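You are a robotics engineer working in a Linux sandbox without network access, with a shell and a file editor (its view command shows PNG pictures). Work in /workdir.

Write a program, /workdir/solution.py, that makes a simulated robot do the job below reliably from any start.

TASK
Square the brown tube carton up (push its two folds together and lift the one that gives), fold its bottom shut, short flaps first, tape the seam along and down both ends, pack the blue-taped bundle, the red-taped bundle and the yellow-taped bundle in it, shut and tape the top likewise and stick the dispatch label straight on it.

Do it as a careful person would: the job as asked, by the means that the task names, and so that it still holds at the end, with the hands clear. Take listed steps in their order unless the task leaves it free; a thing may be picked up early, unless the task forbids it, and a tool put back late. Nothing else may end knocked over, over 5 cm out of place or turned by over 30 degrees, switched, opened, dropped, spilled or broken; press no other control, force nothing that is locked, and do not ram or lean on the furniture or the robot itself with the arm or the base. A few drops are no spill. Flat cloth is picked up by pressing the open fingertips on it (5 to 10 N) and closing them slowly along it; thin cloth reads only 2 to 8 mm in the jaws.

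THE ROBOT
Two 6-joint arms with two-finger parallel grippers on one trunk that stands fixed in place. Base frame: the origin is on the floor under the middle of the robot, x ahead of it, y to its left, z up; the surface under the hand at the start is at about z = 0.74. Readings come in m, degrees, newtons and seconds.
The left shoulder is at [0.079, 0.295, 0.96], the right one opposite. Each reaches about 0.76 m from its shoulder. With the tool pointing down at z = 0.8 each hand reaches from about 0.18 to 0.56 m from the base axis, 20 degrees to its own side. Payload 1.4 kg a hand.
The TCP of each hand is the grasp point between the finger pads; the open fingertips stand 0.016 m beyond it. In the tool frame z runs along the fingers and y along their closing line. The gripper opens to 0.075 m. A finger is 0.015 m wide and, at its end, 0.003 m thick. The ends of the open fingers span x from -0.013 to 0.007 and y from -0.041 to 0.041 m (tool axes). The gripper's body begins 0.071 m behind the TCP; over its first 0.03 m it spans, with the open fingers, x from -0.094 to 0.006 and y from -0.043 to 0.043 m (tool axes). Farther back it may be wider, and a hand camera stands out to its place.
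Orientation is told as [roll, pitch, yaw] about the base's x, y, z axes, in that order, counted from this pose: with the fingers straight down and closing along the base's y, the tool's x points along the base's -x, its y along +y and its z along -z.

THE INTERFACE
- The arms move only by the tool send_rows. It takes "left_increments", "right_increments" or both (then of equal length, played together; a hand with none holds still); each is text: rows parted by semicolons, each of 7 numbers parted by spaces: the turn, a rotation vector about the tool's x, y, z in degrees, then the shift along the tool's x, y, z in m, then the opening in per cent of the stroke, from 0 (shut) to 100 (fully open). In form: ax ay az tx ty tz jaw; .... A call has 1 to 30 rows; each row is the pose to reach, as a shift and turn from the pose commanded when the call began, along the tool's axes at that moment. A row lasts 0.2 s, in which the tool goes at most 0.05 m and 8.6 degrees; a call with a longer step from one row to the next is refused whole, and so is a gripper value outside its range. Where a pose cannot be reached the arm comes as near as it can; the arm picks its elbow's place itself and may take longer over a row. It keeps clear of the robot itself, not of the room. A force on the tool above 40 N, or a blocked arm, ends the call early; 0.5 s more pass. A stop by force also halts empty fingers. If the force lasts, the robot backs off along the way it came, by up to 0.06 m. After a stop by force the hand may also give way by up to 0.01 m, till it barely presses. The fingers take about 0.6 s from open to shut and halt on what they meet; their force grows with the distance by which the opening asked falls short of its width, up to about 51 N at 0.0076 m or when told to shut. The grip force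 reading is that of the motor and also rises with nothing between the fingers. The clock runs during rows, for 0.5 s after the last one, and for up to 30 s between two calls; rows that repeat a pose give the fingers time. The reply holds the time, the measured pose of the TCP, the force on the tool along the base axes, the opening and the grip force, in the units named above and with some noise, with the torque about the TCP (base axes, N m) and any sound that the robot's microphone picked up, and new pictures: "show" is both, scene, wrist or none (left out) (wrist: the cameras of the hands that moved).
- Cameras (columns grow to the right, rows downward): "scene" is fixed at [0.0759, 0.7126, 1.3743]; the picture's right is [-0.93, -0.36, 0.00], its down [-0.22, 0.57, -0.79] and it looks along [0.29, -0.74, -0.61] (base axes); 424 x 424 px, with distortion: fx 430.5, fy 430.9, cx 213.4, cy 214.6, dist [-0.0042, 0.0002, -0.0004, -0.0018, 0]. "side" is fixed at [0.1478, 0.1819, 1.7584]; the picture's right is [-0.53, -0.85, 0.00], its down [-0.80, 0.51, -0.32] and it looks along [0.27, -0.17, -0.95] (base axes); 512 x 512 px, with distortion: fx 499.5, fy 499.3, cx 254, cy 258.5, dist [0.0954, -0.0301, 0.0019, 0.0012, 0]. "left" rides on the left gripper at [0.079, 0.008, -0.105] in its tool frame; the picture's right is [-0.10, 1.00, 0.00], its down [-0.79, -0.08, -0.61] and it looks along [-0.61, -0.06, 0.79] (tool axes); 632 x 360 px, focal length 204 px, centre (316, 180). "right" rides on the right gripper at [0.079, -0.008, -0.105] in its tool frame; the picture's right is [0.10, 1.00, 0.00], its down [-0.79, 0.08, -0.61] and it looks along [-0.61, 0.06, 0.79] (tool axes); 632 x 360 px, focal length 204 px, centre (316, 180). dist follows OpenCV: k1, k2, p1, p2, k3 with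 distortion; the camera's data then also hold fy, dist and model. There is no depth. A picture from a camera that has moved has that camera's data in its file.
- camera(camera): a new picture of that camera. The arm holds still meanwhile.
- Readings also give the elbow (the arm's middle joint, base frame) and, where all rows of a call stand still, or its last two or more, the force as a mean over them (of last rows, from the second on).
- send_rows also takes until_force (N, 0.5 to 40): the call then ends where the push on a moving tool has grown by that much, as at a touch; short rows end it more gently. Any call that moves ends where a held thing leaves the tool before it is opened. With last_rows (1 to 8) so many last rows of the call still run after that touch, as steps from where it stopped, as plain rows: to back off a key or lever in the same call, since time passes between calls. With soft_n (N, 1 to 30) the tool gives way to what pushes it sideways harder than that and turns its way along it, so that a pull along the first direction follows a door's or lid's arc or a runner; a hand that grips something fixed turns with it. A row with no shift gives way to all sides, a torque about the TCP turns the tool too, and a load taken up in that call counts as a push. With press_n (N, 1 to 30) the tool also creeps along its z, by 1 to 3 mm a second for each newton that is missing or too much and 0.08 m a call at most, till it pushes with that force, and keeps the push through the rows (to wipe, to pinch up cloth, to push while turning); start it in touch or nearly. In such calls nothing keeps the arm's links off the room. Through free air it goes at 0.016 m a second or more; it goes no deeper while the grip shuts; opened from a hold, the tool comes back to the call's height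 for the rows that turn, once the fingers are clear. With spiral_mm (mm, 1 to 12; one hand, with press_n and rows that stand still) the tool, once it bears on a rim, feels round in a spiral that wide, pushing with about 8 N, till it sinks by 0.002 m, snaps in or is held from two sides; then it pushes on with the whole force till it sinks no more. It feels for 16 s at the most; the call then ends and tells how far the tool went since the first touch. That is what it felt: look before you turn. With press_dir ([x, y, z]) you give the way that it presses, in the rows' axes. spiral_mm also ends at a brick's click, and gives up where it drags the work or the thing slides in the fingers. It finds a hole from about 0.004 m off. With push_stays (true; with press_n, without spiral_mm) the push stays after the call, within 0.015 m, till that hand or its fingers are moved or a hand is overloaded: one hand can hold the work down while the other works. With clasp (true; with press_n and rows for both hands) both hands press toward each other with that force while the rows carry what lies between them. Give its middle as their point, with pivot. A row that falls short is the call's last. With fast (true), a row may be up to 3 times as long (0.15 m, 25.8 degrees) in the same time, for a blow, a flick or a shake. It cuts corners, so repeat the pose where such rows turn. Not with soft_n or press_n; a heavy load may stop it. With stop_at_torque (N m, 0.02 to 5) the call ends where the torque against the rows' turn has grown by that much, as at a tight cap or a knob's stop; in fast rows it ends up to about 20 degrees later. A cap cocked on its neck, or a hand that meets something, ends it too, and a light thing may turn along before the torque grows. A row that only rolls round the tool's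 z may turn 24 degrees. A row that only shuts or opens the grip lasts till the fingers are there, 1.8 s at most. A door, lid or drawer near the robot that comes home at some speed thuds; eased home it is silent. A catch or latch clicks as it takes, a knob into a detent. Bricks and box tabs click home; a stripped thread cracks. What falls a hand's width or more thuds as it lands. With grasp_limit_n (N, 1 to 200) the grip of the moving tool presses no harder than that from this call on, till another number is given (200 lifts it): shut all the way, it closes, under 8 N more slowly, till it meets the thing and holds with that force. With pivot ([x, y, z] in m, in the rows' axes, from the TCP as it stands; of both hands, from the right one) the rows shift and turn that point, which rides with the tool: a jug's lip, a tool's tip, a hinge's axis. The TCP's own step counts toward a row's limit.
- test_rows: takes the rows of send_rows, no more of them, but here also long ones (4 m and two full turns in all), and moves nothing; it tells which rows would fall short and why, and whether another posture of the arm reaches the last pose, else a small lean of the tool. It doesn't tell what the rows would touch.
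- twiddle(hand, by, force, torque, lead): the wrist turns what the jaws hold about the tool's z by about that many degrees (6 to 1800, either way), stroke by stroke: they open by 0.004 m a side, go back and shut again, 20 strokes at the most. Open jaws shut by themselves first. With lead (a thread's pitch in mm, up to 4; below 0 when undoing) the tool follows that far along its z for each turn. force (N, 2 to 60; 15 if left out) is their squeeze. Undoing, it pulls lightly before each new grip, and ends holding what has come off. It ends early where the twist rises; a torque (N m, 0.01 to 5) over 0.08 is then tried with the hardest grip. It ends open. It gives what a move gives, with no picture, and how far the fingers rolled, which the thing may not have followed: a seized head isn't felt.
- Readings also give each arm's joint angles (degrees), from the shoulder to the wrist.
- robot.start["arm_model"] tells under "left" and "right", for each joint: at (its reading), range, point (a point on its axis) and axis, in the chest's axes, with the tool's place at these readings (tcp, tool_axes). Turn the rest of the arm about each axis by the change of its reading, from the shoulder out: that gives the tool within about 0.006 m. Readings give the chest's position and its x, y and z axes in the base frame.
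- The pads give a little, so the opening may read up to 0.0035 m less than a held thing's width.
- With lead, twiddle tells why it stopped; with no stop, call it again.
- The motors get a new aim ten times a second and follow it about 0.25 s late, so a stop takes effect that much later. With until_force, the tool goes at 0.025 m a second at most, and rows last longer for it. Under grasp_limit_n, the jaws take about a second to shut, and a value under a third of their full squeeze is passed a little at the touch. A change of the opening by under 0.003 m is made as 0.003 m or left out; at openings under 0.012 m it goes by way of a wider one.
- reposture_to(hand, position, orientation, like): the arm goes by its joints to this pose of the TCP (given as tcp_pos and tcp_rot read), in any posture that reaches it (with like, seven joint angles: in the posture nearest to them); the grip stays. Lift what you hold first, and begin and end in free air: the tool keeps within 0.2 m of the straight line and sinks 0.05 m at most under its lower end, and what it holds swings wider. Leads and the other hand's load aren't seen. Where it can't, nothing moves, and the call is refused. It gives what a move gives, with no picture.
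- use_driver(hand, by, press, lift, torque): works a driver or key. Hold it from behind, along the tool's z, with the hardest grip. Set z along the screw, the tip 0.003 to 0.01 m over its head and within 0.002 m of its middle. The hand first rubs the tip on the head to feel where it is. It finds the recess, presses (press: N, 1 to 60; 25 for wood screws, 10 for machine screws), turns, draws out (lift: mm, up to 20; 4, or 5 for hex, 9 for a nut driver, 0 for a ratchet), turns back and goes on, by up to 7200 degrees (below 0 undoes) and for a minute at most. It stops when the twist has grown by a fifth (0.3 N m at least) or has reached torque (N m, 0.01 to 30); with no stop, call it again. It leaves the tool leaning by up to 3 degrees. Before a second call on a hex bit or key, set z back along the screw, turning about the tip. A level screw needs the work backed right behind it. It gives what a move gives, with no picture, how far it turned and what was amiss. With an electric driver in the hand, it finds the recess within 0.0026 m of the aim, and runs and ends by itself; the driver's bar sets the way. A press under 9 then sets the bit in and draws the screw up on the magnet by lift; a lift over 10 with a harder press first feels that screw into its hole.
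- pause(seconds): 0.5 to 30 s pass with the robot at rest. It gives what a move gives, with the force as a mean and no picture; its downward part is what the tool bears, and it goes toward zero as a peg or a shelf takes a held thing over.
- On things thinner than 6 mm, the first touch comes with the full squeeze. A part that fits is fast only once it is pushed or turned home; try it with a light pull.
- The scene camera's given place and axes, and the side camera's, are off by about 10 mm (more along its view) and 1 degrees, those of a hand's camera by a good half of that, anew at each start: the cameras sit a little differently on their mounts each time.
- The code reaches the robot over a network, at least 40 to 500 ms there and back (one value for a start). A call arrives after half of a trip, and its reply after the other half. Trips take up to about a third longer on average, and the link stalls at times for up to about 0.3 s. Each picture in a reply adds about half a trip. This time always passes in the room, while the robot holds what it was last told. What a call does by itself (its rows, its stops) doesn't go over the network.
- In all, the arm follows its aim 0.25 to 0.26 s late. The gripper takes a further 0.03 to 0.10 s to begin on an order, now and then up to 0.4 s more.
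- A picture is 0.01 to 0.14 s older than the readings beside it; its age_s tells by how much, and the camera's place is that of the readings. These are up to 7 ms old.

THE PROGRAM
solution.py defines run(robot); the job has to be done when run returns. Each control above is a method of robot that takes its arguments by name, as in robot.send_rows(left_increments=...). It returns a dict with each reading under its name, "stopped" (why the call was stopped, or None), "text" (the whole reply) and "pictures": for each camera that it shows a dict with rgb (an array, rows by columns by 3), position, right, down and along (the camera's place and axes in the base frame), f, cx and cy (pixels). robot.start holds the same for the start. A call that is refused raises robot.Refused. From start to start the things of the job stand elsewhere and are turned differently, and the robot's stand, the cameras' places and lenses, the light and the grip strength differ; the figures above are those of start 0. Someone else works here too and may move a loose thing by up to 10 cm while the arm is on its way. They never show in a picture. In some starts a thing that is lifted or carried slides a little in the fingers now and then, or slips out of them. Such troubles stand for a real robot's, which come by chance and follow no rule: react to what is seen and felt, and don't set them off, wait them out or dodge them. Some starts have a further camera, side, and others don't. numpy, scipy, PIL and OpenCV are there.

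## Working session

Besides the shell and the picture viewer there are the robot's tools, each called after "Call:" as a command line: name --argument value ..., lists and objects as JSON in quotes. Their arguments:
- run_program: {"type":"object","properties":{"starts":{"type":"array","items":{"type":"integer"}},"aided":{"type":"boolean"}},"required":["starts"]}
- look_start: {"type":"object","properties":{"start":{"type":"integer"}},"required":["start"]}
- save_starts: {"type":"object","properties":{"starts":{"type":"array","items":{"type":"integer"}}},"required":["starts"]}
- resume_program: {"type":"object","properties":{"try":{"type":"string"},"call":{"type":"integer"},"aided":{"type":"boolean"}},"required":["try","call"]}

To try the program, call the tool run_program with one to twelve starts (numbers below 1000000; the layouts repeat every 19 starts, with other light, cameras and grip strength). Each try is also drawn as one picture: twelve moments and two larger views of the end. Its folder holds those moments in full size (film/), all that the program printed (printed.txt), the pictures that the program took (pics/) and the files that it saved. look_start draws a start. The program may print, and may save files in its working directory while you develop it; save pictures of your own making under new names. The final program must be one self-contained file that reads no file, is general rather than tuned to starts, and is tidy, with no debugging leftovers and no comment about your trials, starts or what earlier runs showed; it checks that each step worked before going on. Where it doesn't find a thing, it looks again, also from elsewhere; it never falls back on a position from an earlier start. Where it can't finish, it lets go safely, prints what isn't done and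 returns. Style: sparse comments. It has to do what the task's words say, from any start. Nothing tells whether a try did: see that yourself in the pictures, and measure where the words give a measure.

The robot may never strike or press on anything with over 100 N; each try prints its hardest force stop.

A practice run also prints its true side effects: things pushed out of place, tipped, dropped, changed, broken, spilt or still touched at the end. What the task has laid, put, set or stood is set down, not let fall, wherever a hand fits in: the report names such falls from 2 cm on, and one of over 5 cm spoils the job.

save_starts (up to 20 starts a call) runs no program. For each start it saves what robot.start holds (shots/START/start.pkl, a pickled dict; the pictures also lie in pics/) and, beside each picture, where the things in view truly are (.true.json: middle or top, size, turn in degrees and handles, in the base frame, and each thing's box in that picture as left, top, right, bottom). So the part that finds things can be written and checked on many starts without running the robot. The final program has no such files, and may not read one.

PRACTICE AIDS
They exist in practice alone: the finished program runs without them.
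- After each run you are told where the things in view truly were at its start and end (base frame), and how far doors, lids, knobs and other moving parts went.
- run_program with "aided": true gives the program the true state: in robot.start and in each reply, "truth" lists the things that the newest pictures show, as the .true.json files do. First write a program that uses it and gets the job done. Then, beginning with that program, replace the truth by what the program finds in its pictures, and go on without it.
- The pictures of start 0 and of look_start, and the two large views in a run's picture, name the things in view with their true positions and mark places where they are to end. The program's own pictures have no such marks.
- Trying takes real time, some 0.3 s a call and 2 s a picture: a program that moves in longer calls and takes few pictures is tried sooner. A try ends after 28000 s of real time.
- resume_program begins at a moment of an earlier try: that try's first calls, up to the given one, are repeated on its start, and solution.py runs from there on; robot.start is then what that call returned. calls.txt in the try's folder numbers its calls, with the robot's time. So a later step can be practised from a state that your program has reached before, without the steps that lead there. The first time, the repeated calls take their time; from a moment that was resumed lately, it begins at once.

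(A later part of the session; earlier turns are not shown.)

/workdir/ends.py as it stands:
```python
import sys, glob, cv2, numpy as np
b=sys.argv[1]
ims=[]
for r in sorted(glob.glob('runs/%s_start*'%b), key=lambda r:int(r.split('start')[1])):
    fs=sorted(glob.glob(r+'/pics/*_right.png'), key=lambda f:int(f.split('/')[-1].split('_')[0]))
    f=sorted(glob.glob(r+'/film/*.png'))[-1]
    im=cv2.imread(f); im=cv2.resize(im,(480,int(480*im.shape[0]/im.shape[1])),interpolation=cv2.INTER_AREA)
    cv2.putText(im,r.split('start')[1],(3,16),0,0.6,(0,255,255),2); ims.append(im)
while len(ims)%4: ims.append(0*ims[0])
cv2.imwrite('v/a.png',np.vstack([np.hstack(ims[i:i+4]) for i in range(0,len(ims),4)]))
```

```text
truly, at the start (base frame, m): brown tube carton middle [0.482, 0.205, 0.742], turned -42.0 degrees; blue-taped bundle middle [0.378, 0.347, 0.758], turned -43.0 degrees; brown tube carton inside top [0.452, 0.172, 0.823], turned -42.0 degrees; red-taped bundle middle [0.323, 0.437, 0.758], turned -38.0 degrees; yellow-taped bundle middle [0.235, 0.526, 0.758], turned -31.0 degrees; dispatch label middle [0.759, 0.217, 0.815], turned -45.0 degrees; brown tube carton left bottom flap middle [0.393, 0.168, 0.748], turned to 0.0 degrees (shut 90.0, open 0.0); brown tube carton front bottom flap middle [0.42, 0.138, 0.742], turned to 0.0 degrees (shut 90.0, open 0.0); brown tube carton back bottom flap middle [0.538, 0.03, 0.751], turned to 0.0 degrees (shut 90.0, open 0.0); brown tube carton left wall middle [0.452, 0.232, 0.748], turned to 2.0 degrees (shut 90.0, open 0.0); brown tube carton right bottom flap middle [0.571, 0.006, 0.745], turned to -0.0 degrees (shut 90.0, open 0.0); brown tube carton left top flap middle [0.511, 0.297, 0.748], turned to 0.0 degrees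 (shut 90.0, open 0.0); leaflet middle [0.601, 0.538, 0.873], turned -47.0 degrees; brown tube carton back wall middle [0.6, 0.097, 0.751], turned to 178.0 degrees (shut 90.0, open 0.0); brown tube carton front top flap middle [0.543, 0.273, 0.742], turned to 0.0 degrees (shut 90.0, open 0.0)
truly, at the end (base frame, m): brown tube carton middle [0.371, 0.08, 0.792], turned 151.0 degrees; dispatch label middle [0.397, 0.114, 0.845], turned -122.0 degrees; brown tube carton right top flap middle [0.34, 0.191, 0.839], turned to 89.9 degrees (shut 90.0, open 0.0); brown tube carton right wall middle [0.305, 0.211, 0.792], turned to 89.9 degrees (shut 90.0, open 0.0); brown tube carton back top flap middle [0.431, 0.187, 0.843], turned to 90.1 degrees (shut 90.0, open 0.0); brown tube carton back wall middle [0.451, 0.223, 0.792], turned to 90.1 degrees (shut 90.0, open 0.0); brown tube carton front top flap middle [0.391, 0.116, 0.843], turned to 90.1 degrees (shut 90.0, open 0.0); brown tube carton left top flap middle [0.482, 0.112, 0.839], turned to 89.9 degrees (shut 90.0, open 0.0); leaflet middle [0.601, 0.538, 0.873], turned -47.0 degrees; brown tube carton left wall middle [0.517, 0.092, 0.792], turned to 89.9 degrees (shut 90.0, open 0.0)
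truly, parts that move: brown tube carton left bottom flap turns from 90 (shut) to 0 (open) degrees: 0 at the start, -0.4 to 119.5 on the way, 89.7 at the end; brown tube carton front bottom flap turns from 90 (shut) to 0 (open) degrees: 0 at the start, -14.3 to 90.3 on the way, 90 at the end; brown tube carton back bottom flap turns from 90 (shut) to 0 (open) degrees: 0 at the start, -7 to 90.3 on the way, 90 at the end; brown tube carton left wall turns from 90 (shut) to 0 (open) degrees: 2 at the start, 2 to 120.7 on the way, 89.9 at the end; brown tube carton right bottom flap turns from 90 (shut) to 0 (open) degrees: -0 at the start, -1.3 to 105.5 on the way, 89.7 at the end; brown tube carton left top flap turns from 90 (shut) to 0 (open) degrees: 0 at the start, -2.6 to 100.2 on the way, 89.9 at the end; brown tube carton back wall turns from 90 (shut) to 0 (open) degrees: 178 at the start, 59.3 to 178 on the way, 90.1 at the end; brown tube carton front top flap turns from 90 (shut) to 0 (open) degrees: 0 at the start, -16.2 to 90.3 on the way, 90.1 at the end

start 232: the program ran to its end; ended at 1416 s after 747 calls; force stops 0; side effects: none; picture: runs/170_start232/film.png
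truly, at the start (base frame, m): brown tube carton middle [0.343, -0.011, 0.742], turned -71.0 degrees; blue-taped bundle middle [0.445, 0.187, 0.758], turned -94.0 degrees; brown tube carton inside top [0.301, -0.025, 0.823], turned -71.0 degrees; red-taped bundle middle [0.477, 0.265, 0.758], turned -89.0 degrees; yellow-taped bundle middle [0.498, 0.382, 0.758], turned 109.0 degrees; dispatch label middle [0.705, -0.185, 0.815], turned -101.0 degrees; brown tube carton front bottom flap middle [0.257, -0.04, 0.742], turned to 0.0 degrees (shut 90.0, open 0.0); brown tube carton back wall middle [0.394, -0.162, 0.751], turned to 178.0 degrees (shut 90.0, open 0.0); brown tube carton back bottom flap middle [0.308, -0.191, 0.751], turned to 0.0 degrees (shut 90.0, open 0.0); brown tube carton left bottom flap middle [0.247, -0.001, 0.748], turned to 0.0 degrees (shut 90.0, open 0.0); brown tube carton left wall middle [0.33, 0.027, 0.748], turned to 2.0 degrees (shut 90.0, open 0.0); brown tube carton front top flap middle [0.429, 0.019, 0.742], turned to 0.0 degrees (shut 90.0, open 0.0); brown tube carton back top flap middle [0.481, -0.133, 0.751], turned to 0.0 degrees (shut 90.0, open 0.0); brown tube carton left top flap middle [0.413, 0.055, 0.748], turned to 0.0 degrees (shut 90.0, open 0.0); brown tube carton right top flap middle [0.49, -0.172, 0.745], turned to -0.0 degrees (shut 90.0, open 0.0); blue tape gun middle [0.444, -0.398, 0.769], turned 5.0 degrees
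truly, at the end (base frame, m): brown tube carton middle [0.366, 0.016, 0.792], turned 138.0 degrees; dispatch label middle [0.406, 0.045, 0.845], turned -130.0 degrees; blue tape gun middle [0.44, -0.399, 0.769], turned 6.0 degrees; brown tube carton right top flap middle [0.359, 0.131, 0.839], turned to 89.8 degrees (shut 90.0, open 0.0); brown tube carton right wall middle [0.329, 0.158, 0.792], turned to 89.8 degrees (shut 90.0, open 0.0); brown tube carton back top flap middle [0.447, 0.108, 0.843], turned to 90.1 degrees (shut 90.0, open 0.0); brown tube carton right bottom flap middle [0.359, 0.131, 0.745], turned to 89.7 degrees (shut 90.0, open 0.0); brown tube carton back wall middle [0.474, 0.138, 0.792], turned to 90.2 degrees (shut 90.0, open 0.0); brown tube carton front top flap middle [0.393, 0.046, 0.843], turned to 90.1 degrees (shut 90.0, open 0.0); brown tube carton front bottom flap middle [0.393, 0.046, 0.742], turned to 90.0 degrees (shut 90.0, open 0.0); brown tube carton left top flap middle [0.481, 0.023, 0.839], turned to 89.8 degrees (shut 90.0, open 0.0)
truly, parts that move: brown tube carton front bottom flap turns from 90 (shut) to 0 (open) degrees: 0 at the start, -0.4 to 90.3 on the way, 90 at the end; brown tube carton back wall turns from 90 (shut) to 0 (open) degrees: 178 at the start, 57.6 to 178 on the way, 90.2 at the end; brown tube carton back bottom flap turns from 90 (shut) to 0 (open) degrees: 0 at the start, -10.5 to 90.3 on the way, 90 at the end; brown tube carton left bottom flap turns from 90 (shut) to 0 (open) degrees: 0 at the start, -1.4 to 131.5 on the way, 89.7 at the end; brown tube carton left wall turns from 90 (shut) to 0 (open) degrees: 2 at the start, 2 to 122.4 on the way, 89.8 at the end; brown tube carton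 front top flap turns from 90 (shut) to 0 (open) degrees: 0 at the start, -4.6 to 90.3 on the way, 90.1 at the end; brown tube carton back top flap turns from 90 (shut) to 0 (open) degrees: 0 at the start, -3 to 90.3 on the way, 90.1 at the end; brown tube carton left top flap turns from 90 (shut) to 0 (open) degrees: 0 at the start, -1.6 to 107.3 on the way, 89.8 at the end

start 233: the program ran to its end; ended at 1454 s after 746 calls; force stops 0; side effects: none; picture: runs/170_start233/film.png
truly, at the start (base frame, m): brown tube carton middle [0.46, -0.09, 0.742], turned -90.0 degrees; blue-taped bundle middle [0.435, 0.068, 0.758], turned 86.0 degrees; brown tube carton inside top [0.415, -0.09, 0.823], turned -90.0 degrees; red-taped bundle middle [0.426, 0.141, 0.758], turned -94.0 degrees; yellow-taped bundle middle [0.574, 0.281, 0.758], turned -51.0 degrees; dispatch label middle [0.685, -0.3, 0.815], turned -90.0 degrees; blue tape gun middle [0.493, -0.498, 0.769], turned 5.0 degrees; ball bearing middle [0.145, 0.48, 0.744], turned 180.0 degrees; ball bearing middle [0.145, 0.55, 0.744], turned 180.0 degrees; fibre vane middle [0.072, 0.462, 0.755], turned 0.0 degrees; fibre vane middle [0.072, 0.496, 0.755], turned 0.0 degrees; brown tube carton right bottom flap middle [0.372, -0.29, 0.745], turned to -0.0 degrees (shut 90.0, open 0.0); fibre vane middle [0.072, 0.53, 0.755], turned 0.0 degrees; slotted rotor middle [0.072, 0.614, 0.785], turned 0.0 degrees; fibre vane middle [0.072, 0.564, 0.755], turned 0.0 degrees; nylon parts holder middle [0.072, 0.542, 0.756], turned 180.0 degrees
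truly, at the end (base frame, m): brown tube carton middle [0.403, -0.119, 0.792], turned 152.0 degrees; dispatch label middle [0.417, -0.078, 0.845], turned -118.0 degrees; ball bearing middle [0.145, 0.48, 0.744], turned 180.0 degrees; fibre vane middle [0.072, 0.462, 0.755], turned 0.0 degrees; ball bearing middle [0.145, 0.55, 0.744], turned 180.0 degrees; fibre vane middle [0.072, 0.496, 0.755], turned 0.0 degrees; fibre vane middle [0.072, 0.53, 0.755], turned 0.0 degrees; blue tape gun middle [0.494, -0.498, 0.769], turned 6.0 degrees; fibre vane middle [0.072, 0.564, 0.755], turned 0.0 degrees; nylon parts holder middle [0.072, 0.542, 0.756], turned 180.0 degrees; slotted rotor middle [0.072, 0.614, 0.785], turned 0.0 degrees; brown tube carton front top flap middle [0.422, -0.083, 0.843], turned to 90.2 degrees (shut 90.0, open 0.0); brown tube carton left top flap middle [0.513, -0.085, 0.839], turned to 89.9 degrees (shut 90.0, open 0.0); brown tube carton right top flap middle [0.37, -0.009, 0.839], turned to 89.9 degrees (shut 90.0, open 0.0); brown tube carton right wall middle [0.334, 0.01, 0.792], turned to 89.9 degrees (shut 90.0, open 0.0)
truly, parts that move: brown tube carton right bottom flap turns from 90 (shut) to 0 (open) degrees: -0 at the start, -0 to 115.5 on the way, 89.7 at the end; brown tube carton back bottom flap turns from 90 (shut) to 0 (open) degrees: 0 at the start, -8.2 to 90.3 on the way, 90 at the end; brown tube carton right wall turns from 90 (shut) to 0 (open) degrees: 2 at the start, 2 to 120.4 on the way, 89.9 at the end; brown tube carton left bottom flap turns from 90 (shut) to 0 (open) degrees: 0 at the start, -2 to 133.3 on the way, 89.7 at the end; brown tube carton front bottom flap turns from 90 (shut) to 0 (open) degrees: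 0 at the start, -0.7 to 90.3 on the way, 90 at the end; brown tube carton left wall turns from 90 (shut) to 0 (open) degrees: 2 at the start, 2 to 120.4 on the way, 89.9 at the end; brown tube carton left top flap turns from 90 (shut) to 0 (open) degrees: 0 at the start, -1.1 to 103.9 on the way, 89.9 at the end; brown tube carton back wall turns from 90 (shut) to 0 (open) degrees: 178 at the start, 59.6 to 178 on the way, 90.1 at the end
```

```bash
cd /workdir; cmp solution.py old/solution_final4.py && echo same; ls runs | tail -15; for d in runs/170_start*; do echo "$d: $(wc -c < $d/printed.txt)"; done
```

```text
same
168_start220
168_start221
169_start193
170_start222
170_start223
170_start224
170_start225
170_start226
170_start227
170_start228
170_start229
170_start230
170_start231
170_start232
170_start233
runs/170_start222: 0
runs/170_start223: 0
runs/170_start224: 115
runs/170_start225: 0
runs/170_start226: 0
runs/170_start227: 0
runs/170_start228: 123
runs/170_start229: 0
runs/170_start230: 0
runs/170_start231: 0
runs/170_start232: 0
runs/170_start233: 0
```

Call:
run_program --starts '[234,235,236,237]'

```text
start 234: the program ran to its end; ended at 1536 s after 923 calls; force stops 0; side effects: none; picture: runs/171_start234/film.png
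truly, at the start (base frame, m): brown tube carton middle [0.383, -0.091, 0.742], turned -94.0 degrees; blue-taped bundle middle [0.542, -0.088, 0.758], turned 177.0 degrees; brown tube carton inside top [0.339, -0.088, 0.823], turned -94.0 degrees; red-taped bundle middle [0.422, 0.1, 0.758], turned -81.0 degrees; yellow-taped bundle middle [0.454, 0.2, 0.758], turned 86.0 degrees; dispatch label middle [0.641, -0.356, 0.815], turned -113.0 degrees; brown tube carton back wall middle [0.372, -0.251, 0.751], turned to 178.0 degrees (shut 90.0, open 0.0); brown tube carton back bottom flap middle [0.281, -0.244, 0.751], turned to 0.0 degrees (shut 90.0, open 0.0); brown tube carton back top flap middle [0.463, -0.257, 0.751], turned to 0.0 degrees (shut 90.0, open 0.0); brown tube carton front bottom flap middle [0.292, -0.085, 0.742], turned to 0.0 degrees (shut 90.0, open 0.0); brown tube carton left wall middle [0.386, -0.051, 0.748], turned to 2.0 degrees (shut 90.0, open 0.0); brown tube carton left bottom flap middle [0.299, -0.045, 0.748], turned to 0.0 degrees (shut 90.0, open 0.0); brown tube carton front top flap middle [0.474, -0.097, 0.742], turned to 0.0 degrees (shut 90.0, open 0.0); brown tube carton left top flap middle [0.473, -0.057, 0.748], turned to 0.0 degrees (shut 90.0, open 0.0); ball bearing middle [0.045, 0.5, 0.744], turned 180.0 degrees; slotted rotor middle [-0.028, 0.564, 0.785], turned 0.0 degrees
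truly, at the end (base frame, m): brown tube carton middle [0.38, -0.159, 0.792], turned 134.0 degrees; dispatch label middle [0.414, -0.13, 0.845], turned -137.0 degrees; blue tape gun middle [0.394, -0.548, 0.769], turned 6.0 degrees; brown tube carton front top flap middle [0.41, -0.131, 0.843], turned to 90.1 degrees (shut 90.0, open 0.0); brown tube carton left top flap middle [0.495, -0.161, 0.839], turned to 89.8 degrees (shut 90.0, open 0.0); brown tube carton left wall middle [0.524, -0.19, 0.792], turned to 89.8 degrees (shut 90.0, open 0.0); fibre vane middle [-0.028, 0.514, 0.755], turned 0.0 degrees; slotted rotor middle [-0.028, 0.564, 0.785], turned 0.0 degrees; brown tube carton right top flap middle [0.383, -0.043, 0.839], turned to 89.9 degrees (shut 90.0, open 0.0); nylon parts holder middle [-0.028, 0.492, 0.756], turned 180.0 degrees; brown tube carton back top flap middle [0.469, -0.074, 0.843], turned to 90.1 degrees (shut 90.0, open 0.0); brown tube carton right wall middle [0.355, -0.014, 0.792], turned to 89.8 degrees (shut 90.0, open 0.0); label feeder middle [0.665, -0.366, 0.777], turned -113.0 degrees
truly, parts that move: brown tube carton back wall turns from 90 (shut) to 0 (open) degrees: 178 at the start, 59.9 to 178 on the way, 90.2 at the end; brown tube carton back bottom flap turns from 90 (shut) to 0 (open) degrees: 0 at the start, -12 to 90.3 on the way, 90 at the end; brown tube carton back top flap turns from 90 (shut) to 0 (open) degrees: 0 at the start, -4.1 to 90.3 on the way, 90.1 at the end; brown tube carton front bottom flap turns from 90 (shut) to 0 (open) degrees: 0 at the start, -12 to 90.3 on the way, 90 at the end; brown tube carton left wall turns from 90 (shut) to 0 (open) degrees: 2 at the start, 2 to 120.1 on the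 way, 89.8 at the end; brown tube carton left bottom flap turns from 90 (shut) to 0 (open) degrees: 0 at the start, 0 to 121.1 on the way, 89.7 at the end; brown tube carton front top flap turns from 90 (shut) to 0 (open) degrees: 0 at the start, -4.4 to 90.3 on the way, 90.1 at the end; brown tube carton left top flap turns from 90 (shut) to 0 (open) degrees: 0 at the start, -4.5 to 105 on the way, 89.8 at the end

start 235: the program ran to its end; ended at 1937 s after 1099 calls; force stops 0; side effects: none; picture: runs/171_start235/film.png
truly, at the start (base frame, m): brown tube carton middle [0.505, -0.138, 0.742], turned -95.0 degrees; blue-taped bundle middle [0.547, 0.083, 0.758], turned -86.0 degrees; brown tube carton inside top [0.461, -0.134, 0.823], turned -95.0 degrees; red-taped bundle middle [0.535, 0.157, 0.758], turned -92.0 degrees; yellow-taped bundle middle [0.539, 0.31, 0.758], turned 20.0 degrees; dispatch label middle [0.714, -0.306, 0.815], turned -117.0 degrees; brown tube carton back bottom flap middle [0.4, -0.289, 0.751], turned to 0.0 degrees (shut 90.0, open 0.0); brown tube carton front bottom flap middle [0.414, -0.13, 0.742], turned to 0.0 degrees (shut 90.0, open 0.0); brown tube carton left bottom flap middle [0.422, -0.09, 0.748], turned to 0.0 degrees (shut 90.0, open 0.0); brown tube carton back wall middle [0.49, -0.297, 0.751], turned to 178.0 degrees (shut 90.0, open 0.0); brown tube carton left wall middle [0.509, -0.098, 0.748], turned to 2.0 degrees (shut 90.0, open 0.0); brown tube carton back top flap middle [0.581, -0.306, 0.751], turned to 0.0 degrees (shut 90.0, open 0.0); brown tube carton front top flap middle [0.596, -0.147, 0.742], turned to 0.0 degrees (shut 90.0, open 0.0); brown tube carton left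 top flap middle [0.596, -0.106, 0.748], turned to 0.0 degrees (shut 90.0, open 0.0); blue tape gun middle [0.493, -0.498, 0.769], turned 5.0 degrees
truly, at the end (base frame, m): brown tube carton middle [0.435, -0.145, 0.792], turned 148.0 degrees; dispatch label middle [0.455, -0.103, 0.845], turned -119.0 degrees; blue tape gun middle [0.484, -0.527, 0.769], turned 10.0 degrees; brown tube carton front top flap middle [0.456, -0.11, 0.843], turned to 90.1 degrees (shut 90.0, open 0.0); brown tube carton left top flap middle [0.546, -0.117, 0.839], turned to 89.8 degrees (shut 90.0, open 0.0); brown tube carton right top flap middle [0.408, -0.032, 0.839], turned to 89.8 degrees (shut 90.0, open 0.0); brown tube carton left wall middle [0.581, -0.138, 0.792], turned to 89.7 degrees (shut 90.0, open 0.0); brown tube carton back top flap middle [0.499, -0.039, 0.843], turned to 90.1 degrees (shut 90.0, open 0.0); brown tube carton right wall middle [0.374, -0.011, 0.792], turned to 89.7 degrees (shut 90.0, open 0.0)
truly, parts that move: brown tube carton back bottom flap turns from 90 (shut) to 0 (open) degrees: 0 at the start, -7.5 to 90.3 on the way, 90 at the end; brown tube carton front bottom flap turns from 90 (shut) to 0 (open) degrees: 0 at the start, -3.3 to 90.3 on the way, 90 at the end; brown tube carton left bottom flap turns from 90 (shut) to 0 (open) degrees: 0 at the start, 0 to 129.3 on the way, 89.7 at the end; brown tube carton back wall turns from 90 (shut) to 0 (open) degrees: 178 at the start, 62.9 to 178 on the way, 90.3 at the end; brown tube carton left wall turns from 90 (shut) to 0 (open) degrees: 2 at the start, 2 to 117.1 on the way, 89.7 at the end; brown tube carton back top flap turns from 90 (shut) to 0 (open) degrees: 0 at the start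, -1.3 to 90.3 on the way, 90.1 at the end; brown tube carton front top flap turns from 90 (shut) to 0 (open) degrees: 0 at the start, -15.5 to 90.3 on the way, 90.1 at the end; brown tube carton left top flap turns from 90 (shut) to 0 (open) degrees: 0 at the start, -2.9 to 102.2 on the way, 89.8 at the end

start 236: the program ran to its end; ended at 1468 s after 832 calls; force stops 0; side effects: none; picture: runs/171_start236/film.png
truly, at the start (base frame, m): brown tube carton middle [0.302, 0.017, 0.742], turned -69.0 degrees; blue-taped bundle middle [0.514, 0.013, 0.758], turned 179.0 degrees; brown tube carton inside top [0.26, 0.001, 0.823], turned -69.0 degrees; red-taped bundle middle [0.318, 0.242, 0.758], turned -58.0 degrees; yellow-taped bundle middle [0.358, 0.366, 0.758], turned -95.0 degrees; dispatch label middle [0.572, -0.189, 0.815], turned -111.0 degrees; brown tube carton left top flap middle [0.369, 0.087, 0.748], turned to 0.0 degrees (shut 90.0, open 0.0); brown tube carton left wall middle [0.287, 0.055, 0.748], turned to 2.0 degrees (shut 90.0, open 0.0); brown tube carton front top flap middle [0.387, 0.051, 0.742], turned to 0.0 degrees (shut 90.0, open 0.0); brown tube carton back bottom flap middle [0.275, -0.165, 0.751], turned to 0.0 degrees (shut 90.0, open 0.0); brown tube carton front bottom flap middle [0.217, -0.016, 0.742], turned to 0.0 degrees (shut 90.0, open 0.0); brown tube carton back wall middle [0.36, -0.131, 0.751], turned to 178.0 degrees (shut 90.0, open 0.0); brown tube carton left bottom flap middle [0.206, 0.023, 0.748], turned to 0.0 degrees (shut 90.0, open 0.0); brown tube carton right bottom flap middle [0.294, -0.201, 0.745], turned to -0.0 degrees (shut 90.0, open 0.0); brown tube carton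 right wall middle [0.375, -0.169, 0.745], turned to 2.0 degrees (shut 90.0, open 0.0); brown tube carton back top flap middle [0.445, -0.098, 0.751], turned to 0.0 degrees (shut 90.0, open 0.0)
truly, at the end (base frame, m): brown tube carton middle [0.388, -0.09, 0.792], turned 154.0 degrees; dispatch label middle [0.401, -0.048, 0.845], turned -119.0 degrees; blue tape gun middle [0.342, -0.398, 0.769], turned 5.0 degrees; brown tube carton front top flap middle [0.406, -0.054, 0.843], turned to 90.1 degrees (shut 90.0, open 0.0); brown tube carton right top flap middle [0.351, 0.019, 0.839], turned to 89.8 degrees (shut 90.0, open 0.0); brown tube carton right wall middle [0.314, 0.037, 0.792], turned to 89.8 degrees (shut 90.0, open 0.0); brown tube carton back wall middle [0.459, 0.057, 0.792], turned to 90.2 degrees (shut 90.0, open 0.0); ball bearing middle [-0.005, 0.58, 0.744], turned 180.0 degrees; brown tube carton back top flap middle [0.442, 0.02, 0.843], turned to 90.1 degrees (shut 90.0, open 0.0); brown tube carton left top flap middle [0.497, -0.052, 0.839], turned to 89.8 degrees (shut 90.0, open 0.0); label feeder middle [0.596, -0.199, 0.777], turned -111.0 degrees
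truly, parts that move: brown tube carton left top flap turns from 90 (shut) to 0 (open) degrees: 0 at the start, -4.8 to 103.9 on the way, 89.8 at the end; brown tube carton left wall turns from 90 (shut) to 0 (open) degrees: 2 at the start, 2 to 117.9 on the way, 89.8 at the end; brown tube carton front top flap turns from 90 (shut) to 0 (open) degrees: 0 at the start, -16.1 to 90.3 on the way, 90.1 at the end; brown tube carton back bottom flap turns from 90 (shut) to 0 (open) degrees: 0 at the start, -13.9 to 90.3 on the way, 90 at the end; brown tube carton front bottom flap turns from 90 (shut) to 0 (open) degrees: 0 at the start, -1.6 to 90.3 on the way, 90 at the end; brown tube carton back wall turns from 90 (shut) to 0 (open) degrees: 178 at the start, 62.1 to 178 on the way, 90.2 at the end; brown tube carton left bottom flap turns from 90 (shut) to 0 (open) degrees: 0 at the start, -2 to 128.8 on the way, 89.7 at the end; brown tube carton right bottom flap turns from 90 (shut) to 0 (open) degrees: -0 at the start, -0 to 109.6 on the way, 89.7 at the end

start 237: the program ran to its end; ended at 1423 s after 742 calls; force stops 0; side effects: none; picture: runs/171_start237/film.png
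truly, at the start (base frame, m): brown tube carton middle [0.253, -0.202, 0.742], turned -90.0 degrees; blue-taped bundle middle [0.388, -0.02, 0.758], turned -97.0 degrees; brown tube carton inside top [0.208, -0.202, 0.823], turned -90.0 degrees; red-taped bundle middle [0.38, 0.065, 0.758], turned -90.0 degrees; yellow-taped bundle middle [0.444, 0.207, 0.758], turned 140.0 degrees; dispatch label middle [0.525, -0.435, 0.815], turned -92.0 degrees; brown tube carton back wall middle [0.252, -0.362, 0.751], turned to 178.0 degrees (shut 90.0, open 0.0); brown tube carton back top flap middle [0.343, -0.362, 0.751], turned to 0.0 degrees (shut 90.0, open 0.0); brown tube carton front top flap middle [0.344, -0.202, 0.742], turned to 0.0 degrees (shut 90.0, open 0.0); brown tube carton left wall middle [0.253, -0.162, 0.748], turned to 2.0 degrees (shut 90.0, open 0.0); brown tube carton left top flap middle [0.34, -0.162, 0.748], turned to 0.0 degrees (shut 90.0, open 0.0); brown tube carton back bottom flap middle [0.161, -0.362, 0.751], turned to 0.0 degrees (shut 90.0, open 0.0); brown tube carton front bottom flap middle [0.161, -0.202, 0.742], turned to 0.0 degrees (shut 90.0, open 0.0); brown tube carton left bottom flap middle [0.165, -0.162, 0.748], turned to 0.0 degrees (shut 90.0, open 0.0); label feeder middle [0.551, -0.436, 0.777], turned -92.0 degrees; blue tape gun middle [0.344, -0.598, 0.769], turned 5.0 degrees
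truly, at the end (base frame, m): brown tube carton middle [0.31, -0.219, 0.792], turned 121.0 degrees; dispatch label middle [0.343, -0.182, 0.845], turned 31.0 degrees; brown tube carton left top flap middle [0.421, -0.248, 0.839], turned to 89.8 degrees (shut 90.0, open 0.0); brown tube carton front top flap middle [0.345, -0.199, 0.843], turned to 90.1 degrees (shut 90.0, open 0.0); brown tube carton left wall middle [0.442, -0.283, 0.792], turned to 89.8 degrees (shut 90.0, open 0.0); brown tube carton back top flap middle [0.415, -0.157, 0.843], turned to 90.1 degrees (shut 90.0, open 0.0); blue tape gun middle [0.344, -0.607, 0.769], turned 4.0 degrees; brown tube carton right top flap middle [0.339, -0.108, 0.839], turned to 89.8 degrees (shut 90.0, open 0.0); label feeder middle [0.55, -0.436, 0.777], turned -92.0 degrees; brown tube carton back wall middle [0.451, -0.136, 0.792], turned to 90.2 degrees (shut 90.0, open 0.0); ball bearing middle [-0.005, 0.45, 0.744], turned -180.0 degrees; brown tube carton right wall middle [0.318, -0.073, 0.792], turned to 89.8 degrees (shut 90.0, open 0.0); slotted rotor middle [-0.078, 0.514, 0.785], turned 0.0 degrees; fibre vane middle [-0.078, 0.43, 0.755], turned 0.0 degrees; fibre vane middle [-0.078, 0.464, 0.755], turned 0.0 degrees; nylon parts holder middle [-0.078, 0.442, 0.756], turned 180.0 degrees
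truly, parts that move: brown tube carton back wall turns from 90 (shut) to 0 (open) degrees: 178 at the start, 60.1 to 178 on the way, 90.2 at the end; brown tube carton back top flap turns from 90 (shut) to 0 (open) degrees: 0 at the start, -8.2 to 90.3 on the way, 90.1 at the end; brown tube carton front top flap turns from 90 (shut) to 0 (open) degrees: 0 at the start, -15.9 to 90.3 on the way, 90.1 at the end; brown tube carton left wall turns from 90 (shut) to 0 (open) degrees: 2 at the start, 2 to 119.9 on the way, 89.8 at the end; brown tube carton left top flap turns from 90 (shut) to 0 (open) degrees: 0 at the start, -4.9 to 102.4 on the way, 89.8 at the end; brown tube carton back bottom flap turns from 90 (shut) to 0 (open) degrees: 0 at the start, -11.6 to 90.3 on the way, 90 at the end; brown tube carton front bottom flap turns from 90 (shut) to 0 (open) degrees: 0 at the start, -0.7 to 90.3 on the way, 90 at the end; brown tube carton left bottom flap turns from 90 (shut) to 0 (open) degrees: 0 at the start, -0.3 to 133 on the way, 89.7 at the end
```

```bash
cd /workdir; cat runs/170_start224/printed.txt; echo; cat runs/170_start228/printed.txt; ./py ends.py 170; for d in runs/171_start*; do echo "$d: $(wc -c < $d/printed.txt)"; cat $d/printed.txt; done
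```

```text
Not done: shut and tape the top; stick the label on; put the tape gun back. Reason: there is no room for the arms.

Not done: shut and tape the top; stick the label on; put the tape gun back. Reason: a short flap has caught on a long one.
runs/171_start234: 0
runs/171_start235: 0
runs/171_start236: 0
runs/171_start237: 0
```

```bash
cd /workdir; cmp solution.py old/solution_final4.py && echo same; cp v/a.png v/ends170.png; ./py ends.py 171; cp v/a.png v/ends171.png
```

```text
same
```

View /workdir/v/ends170.png

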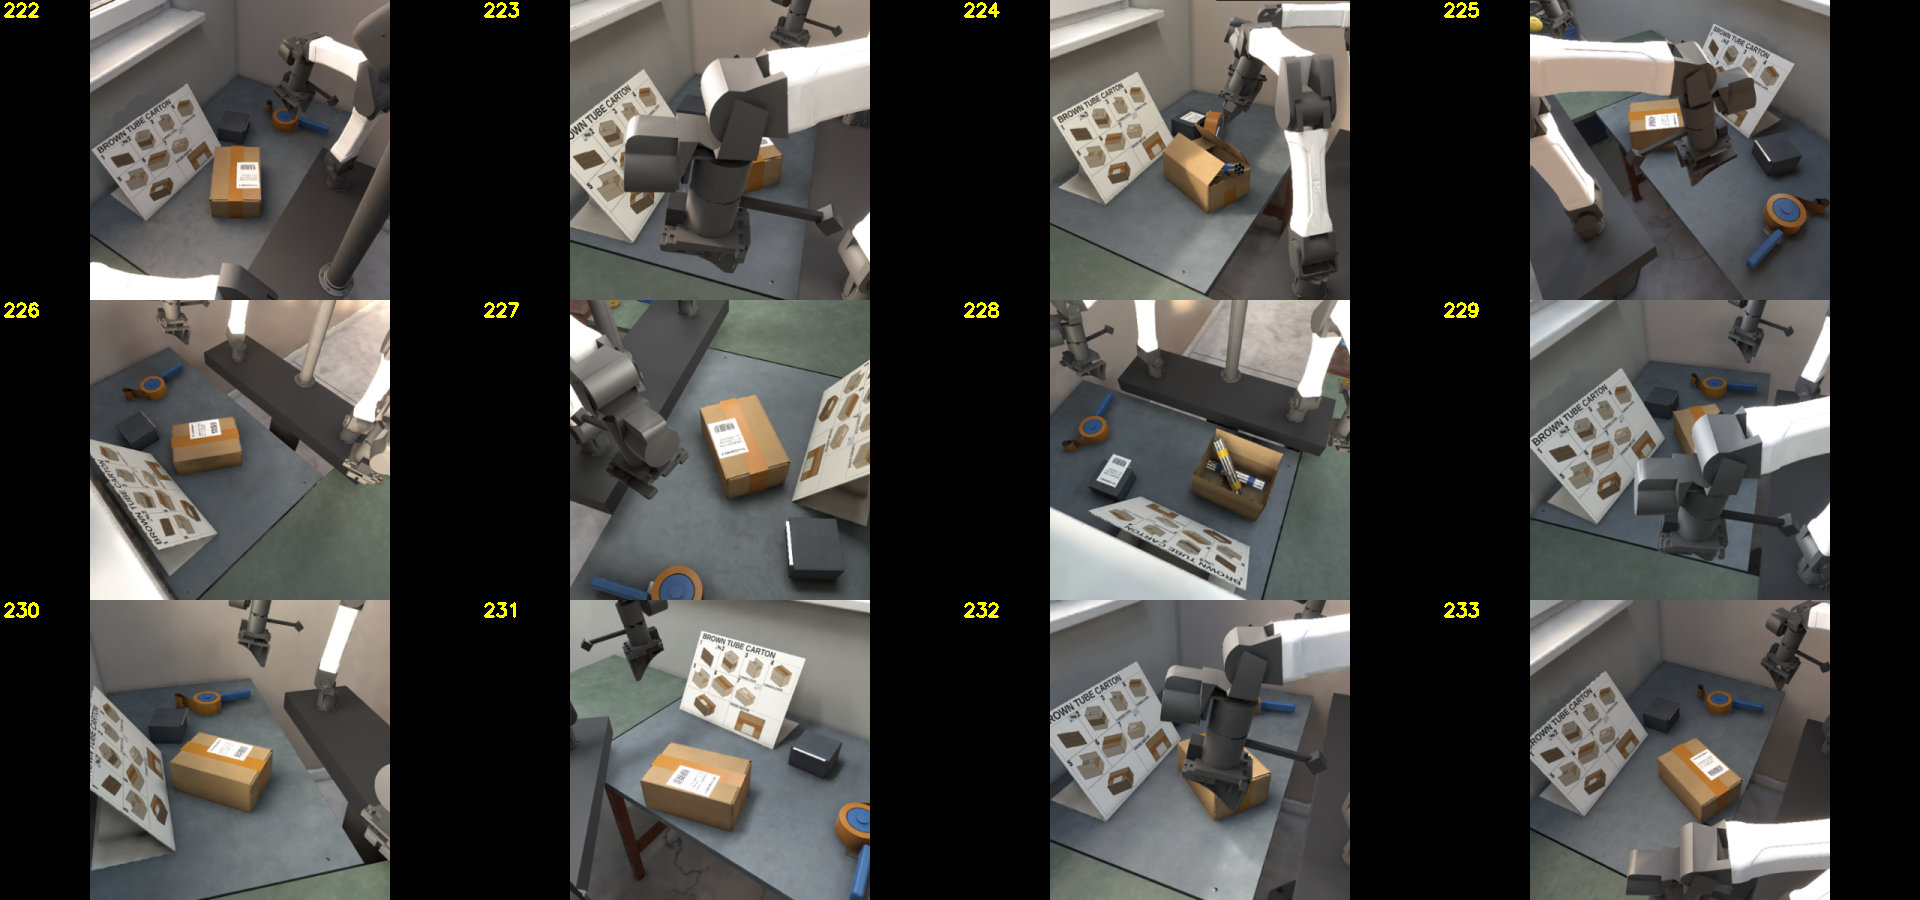

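View /workdir/v/ends171.png

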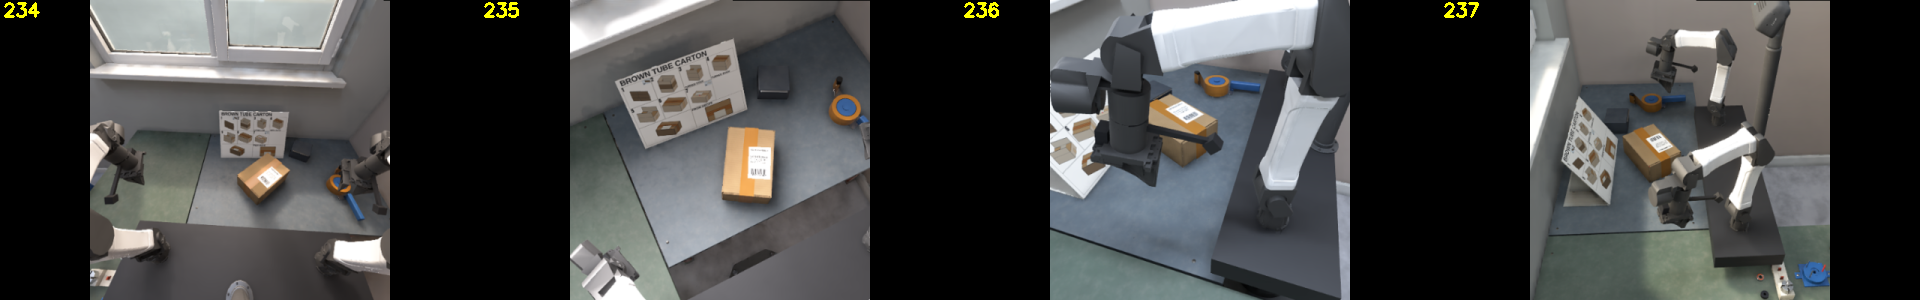

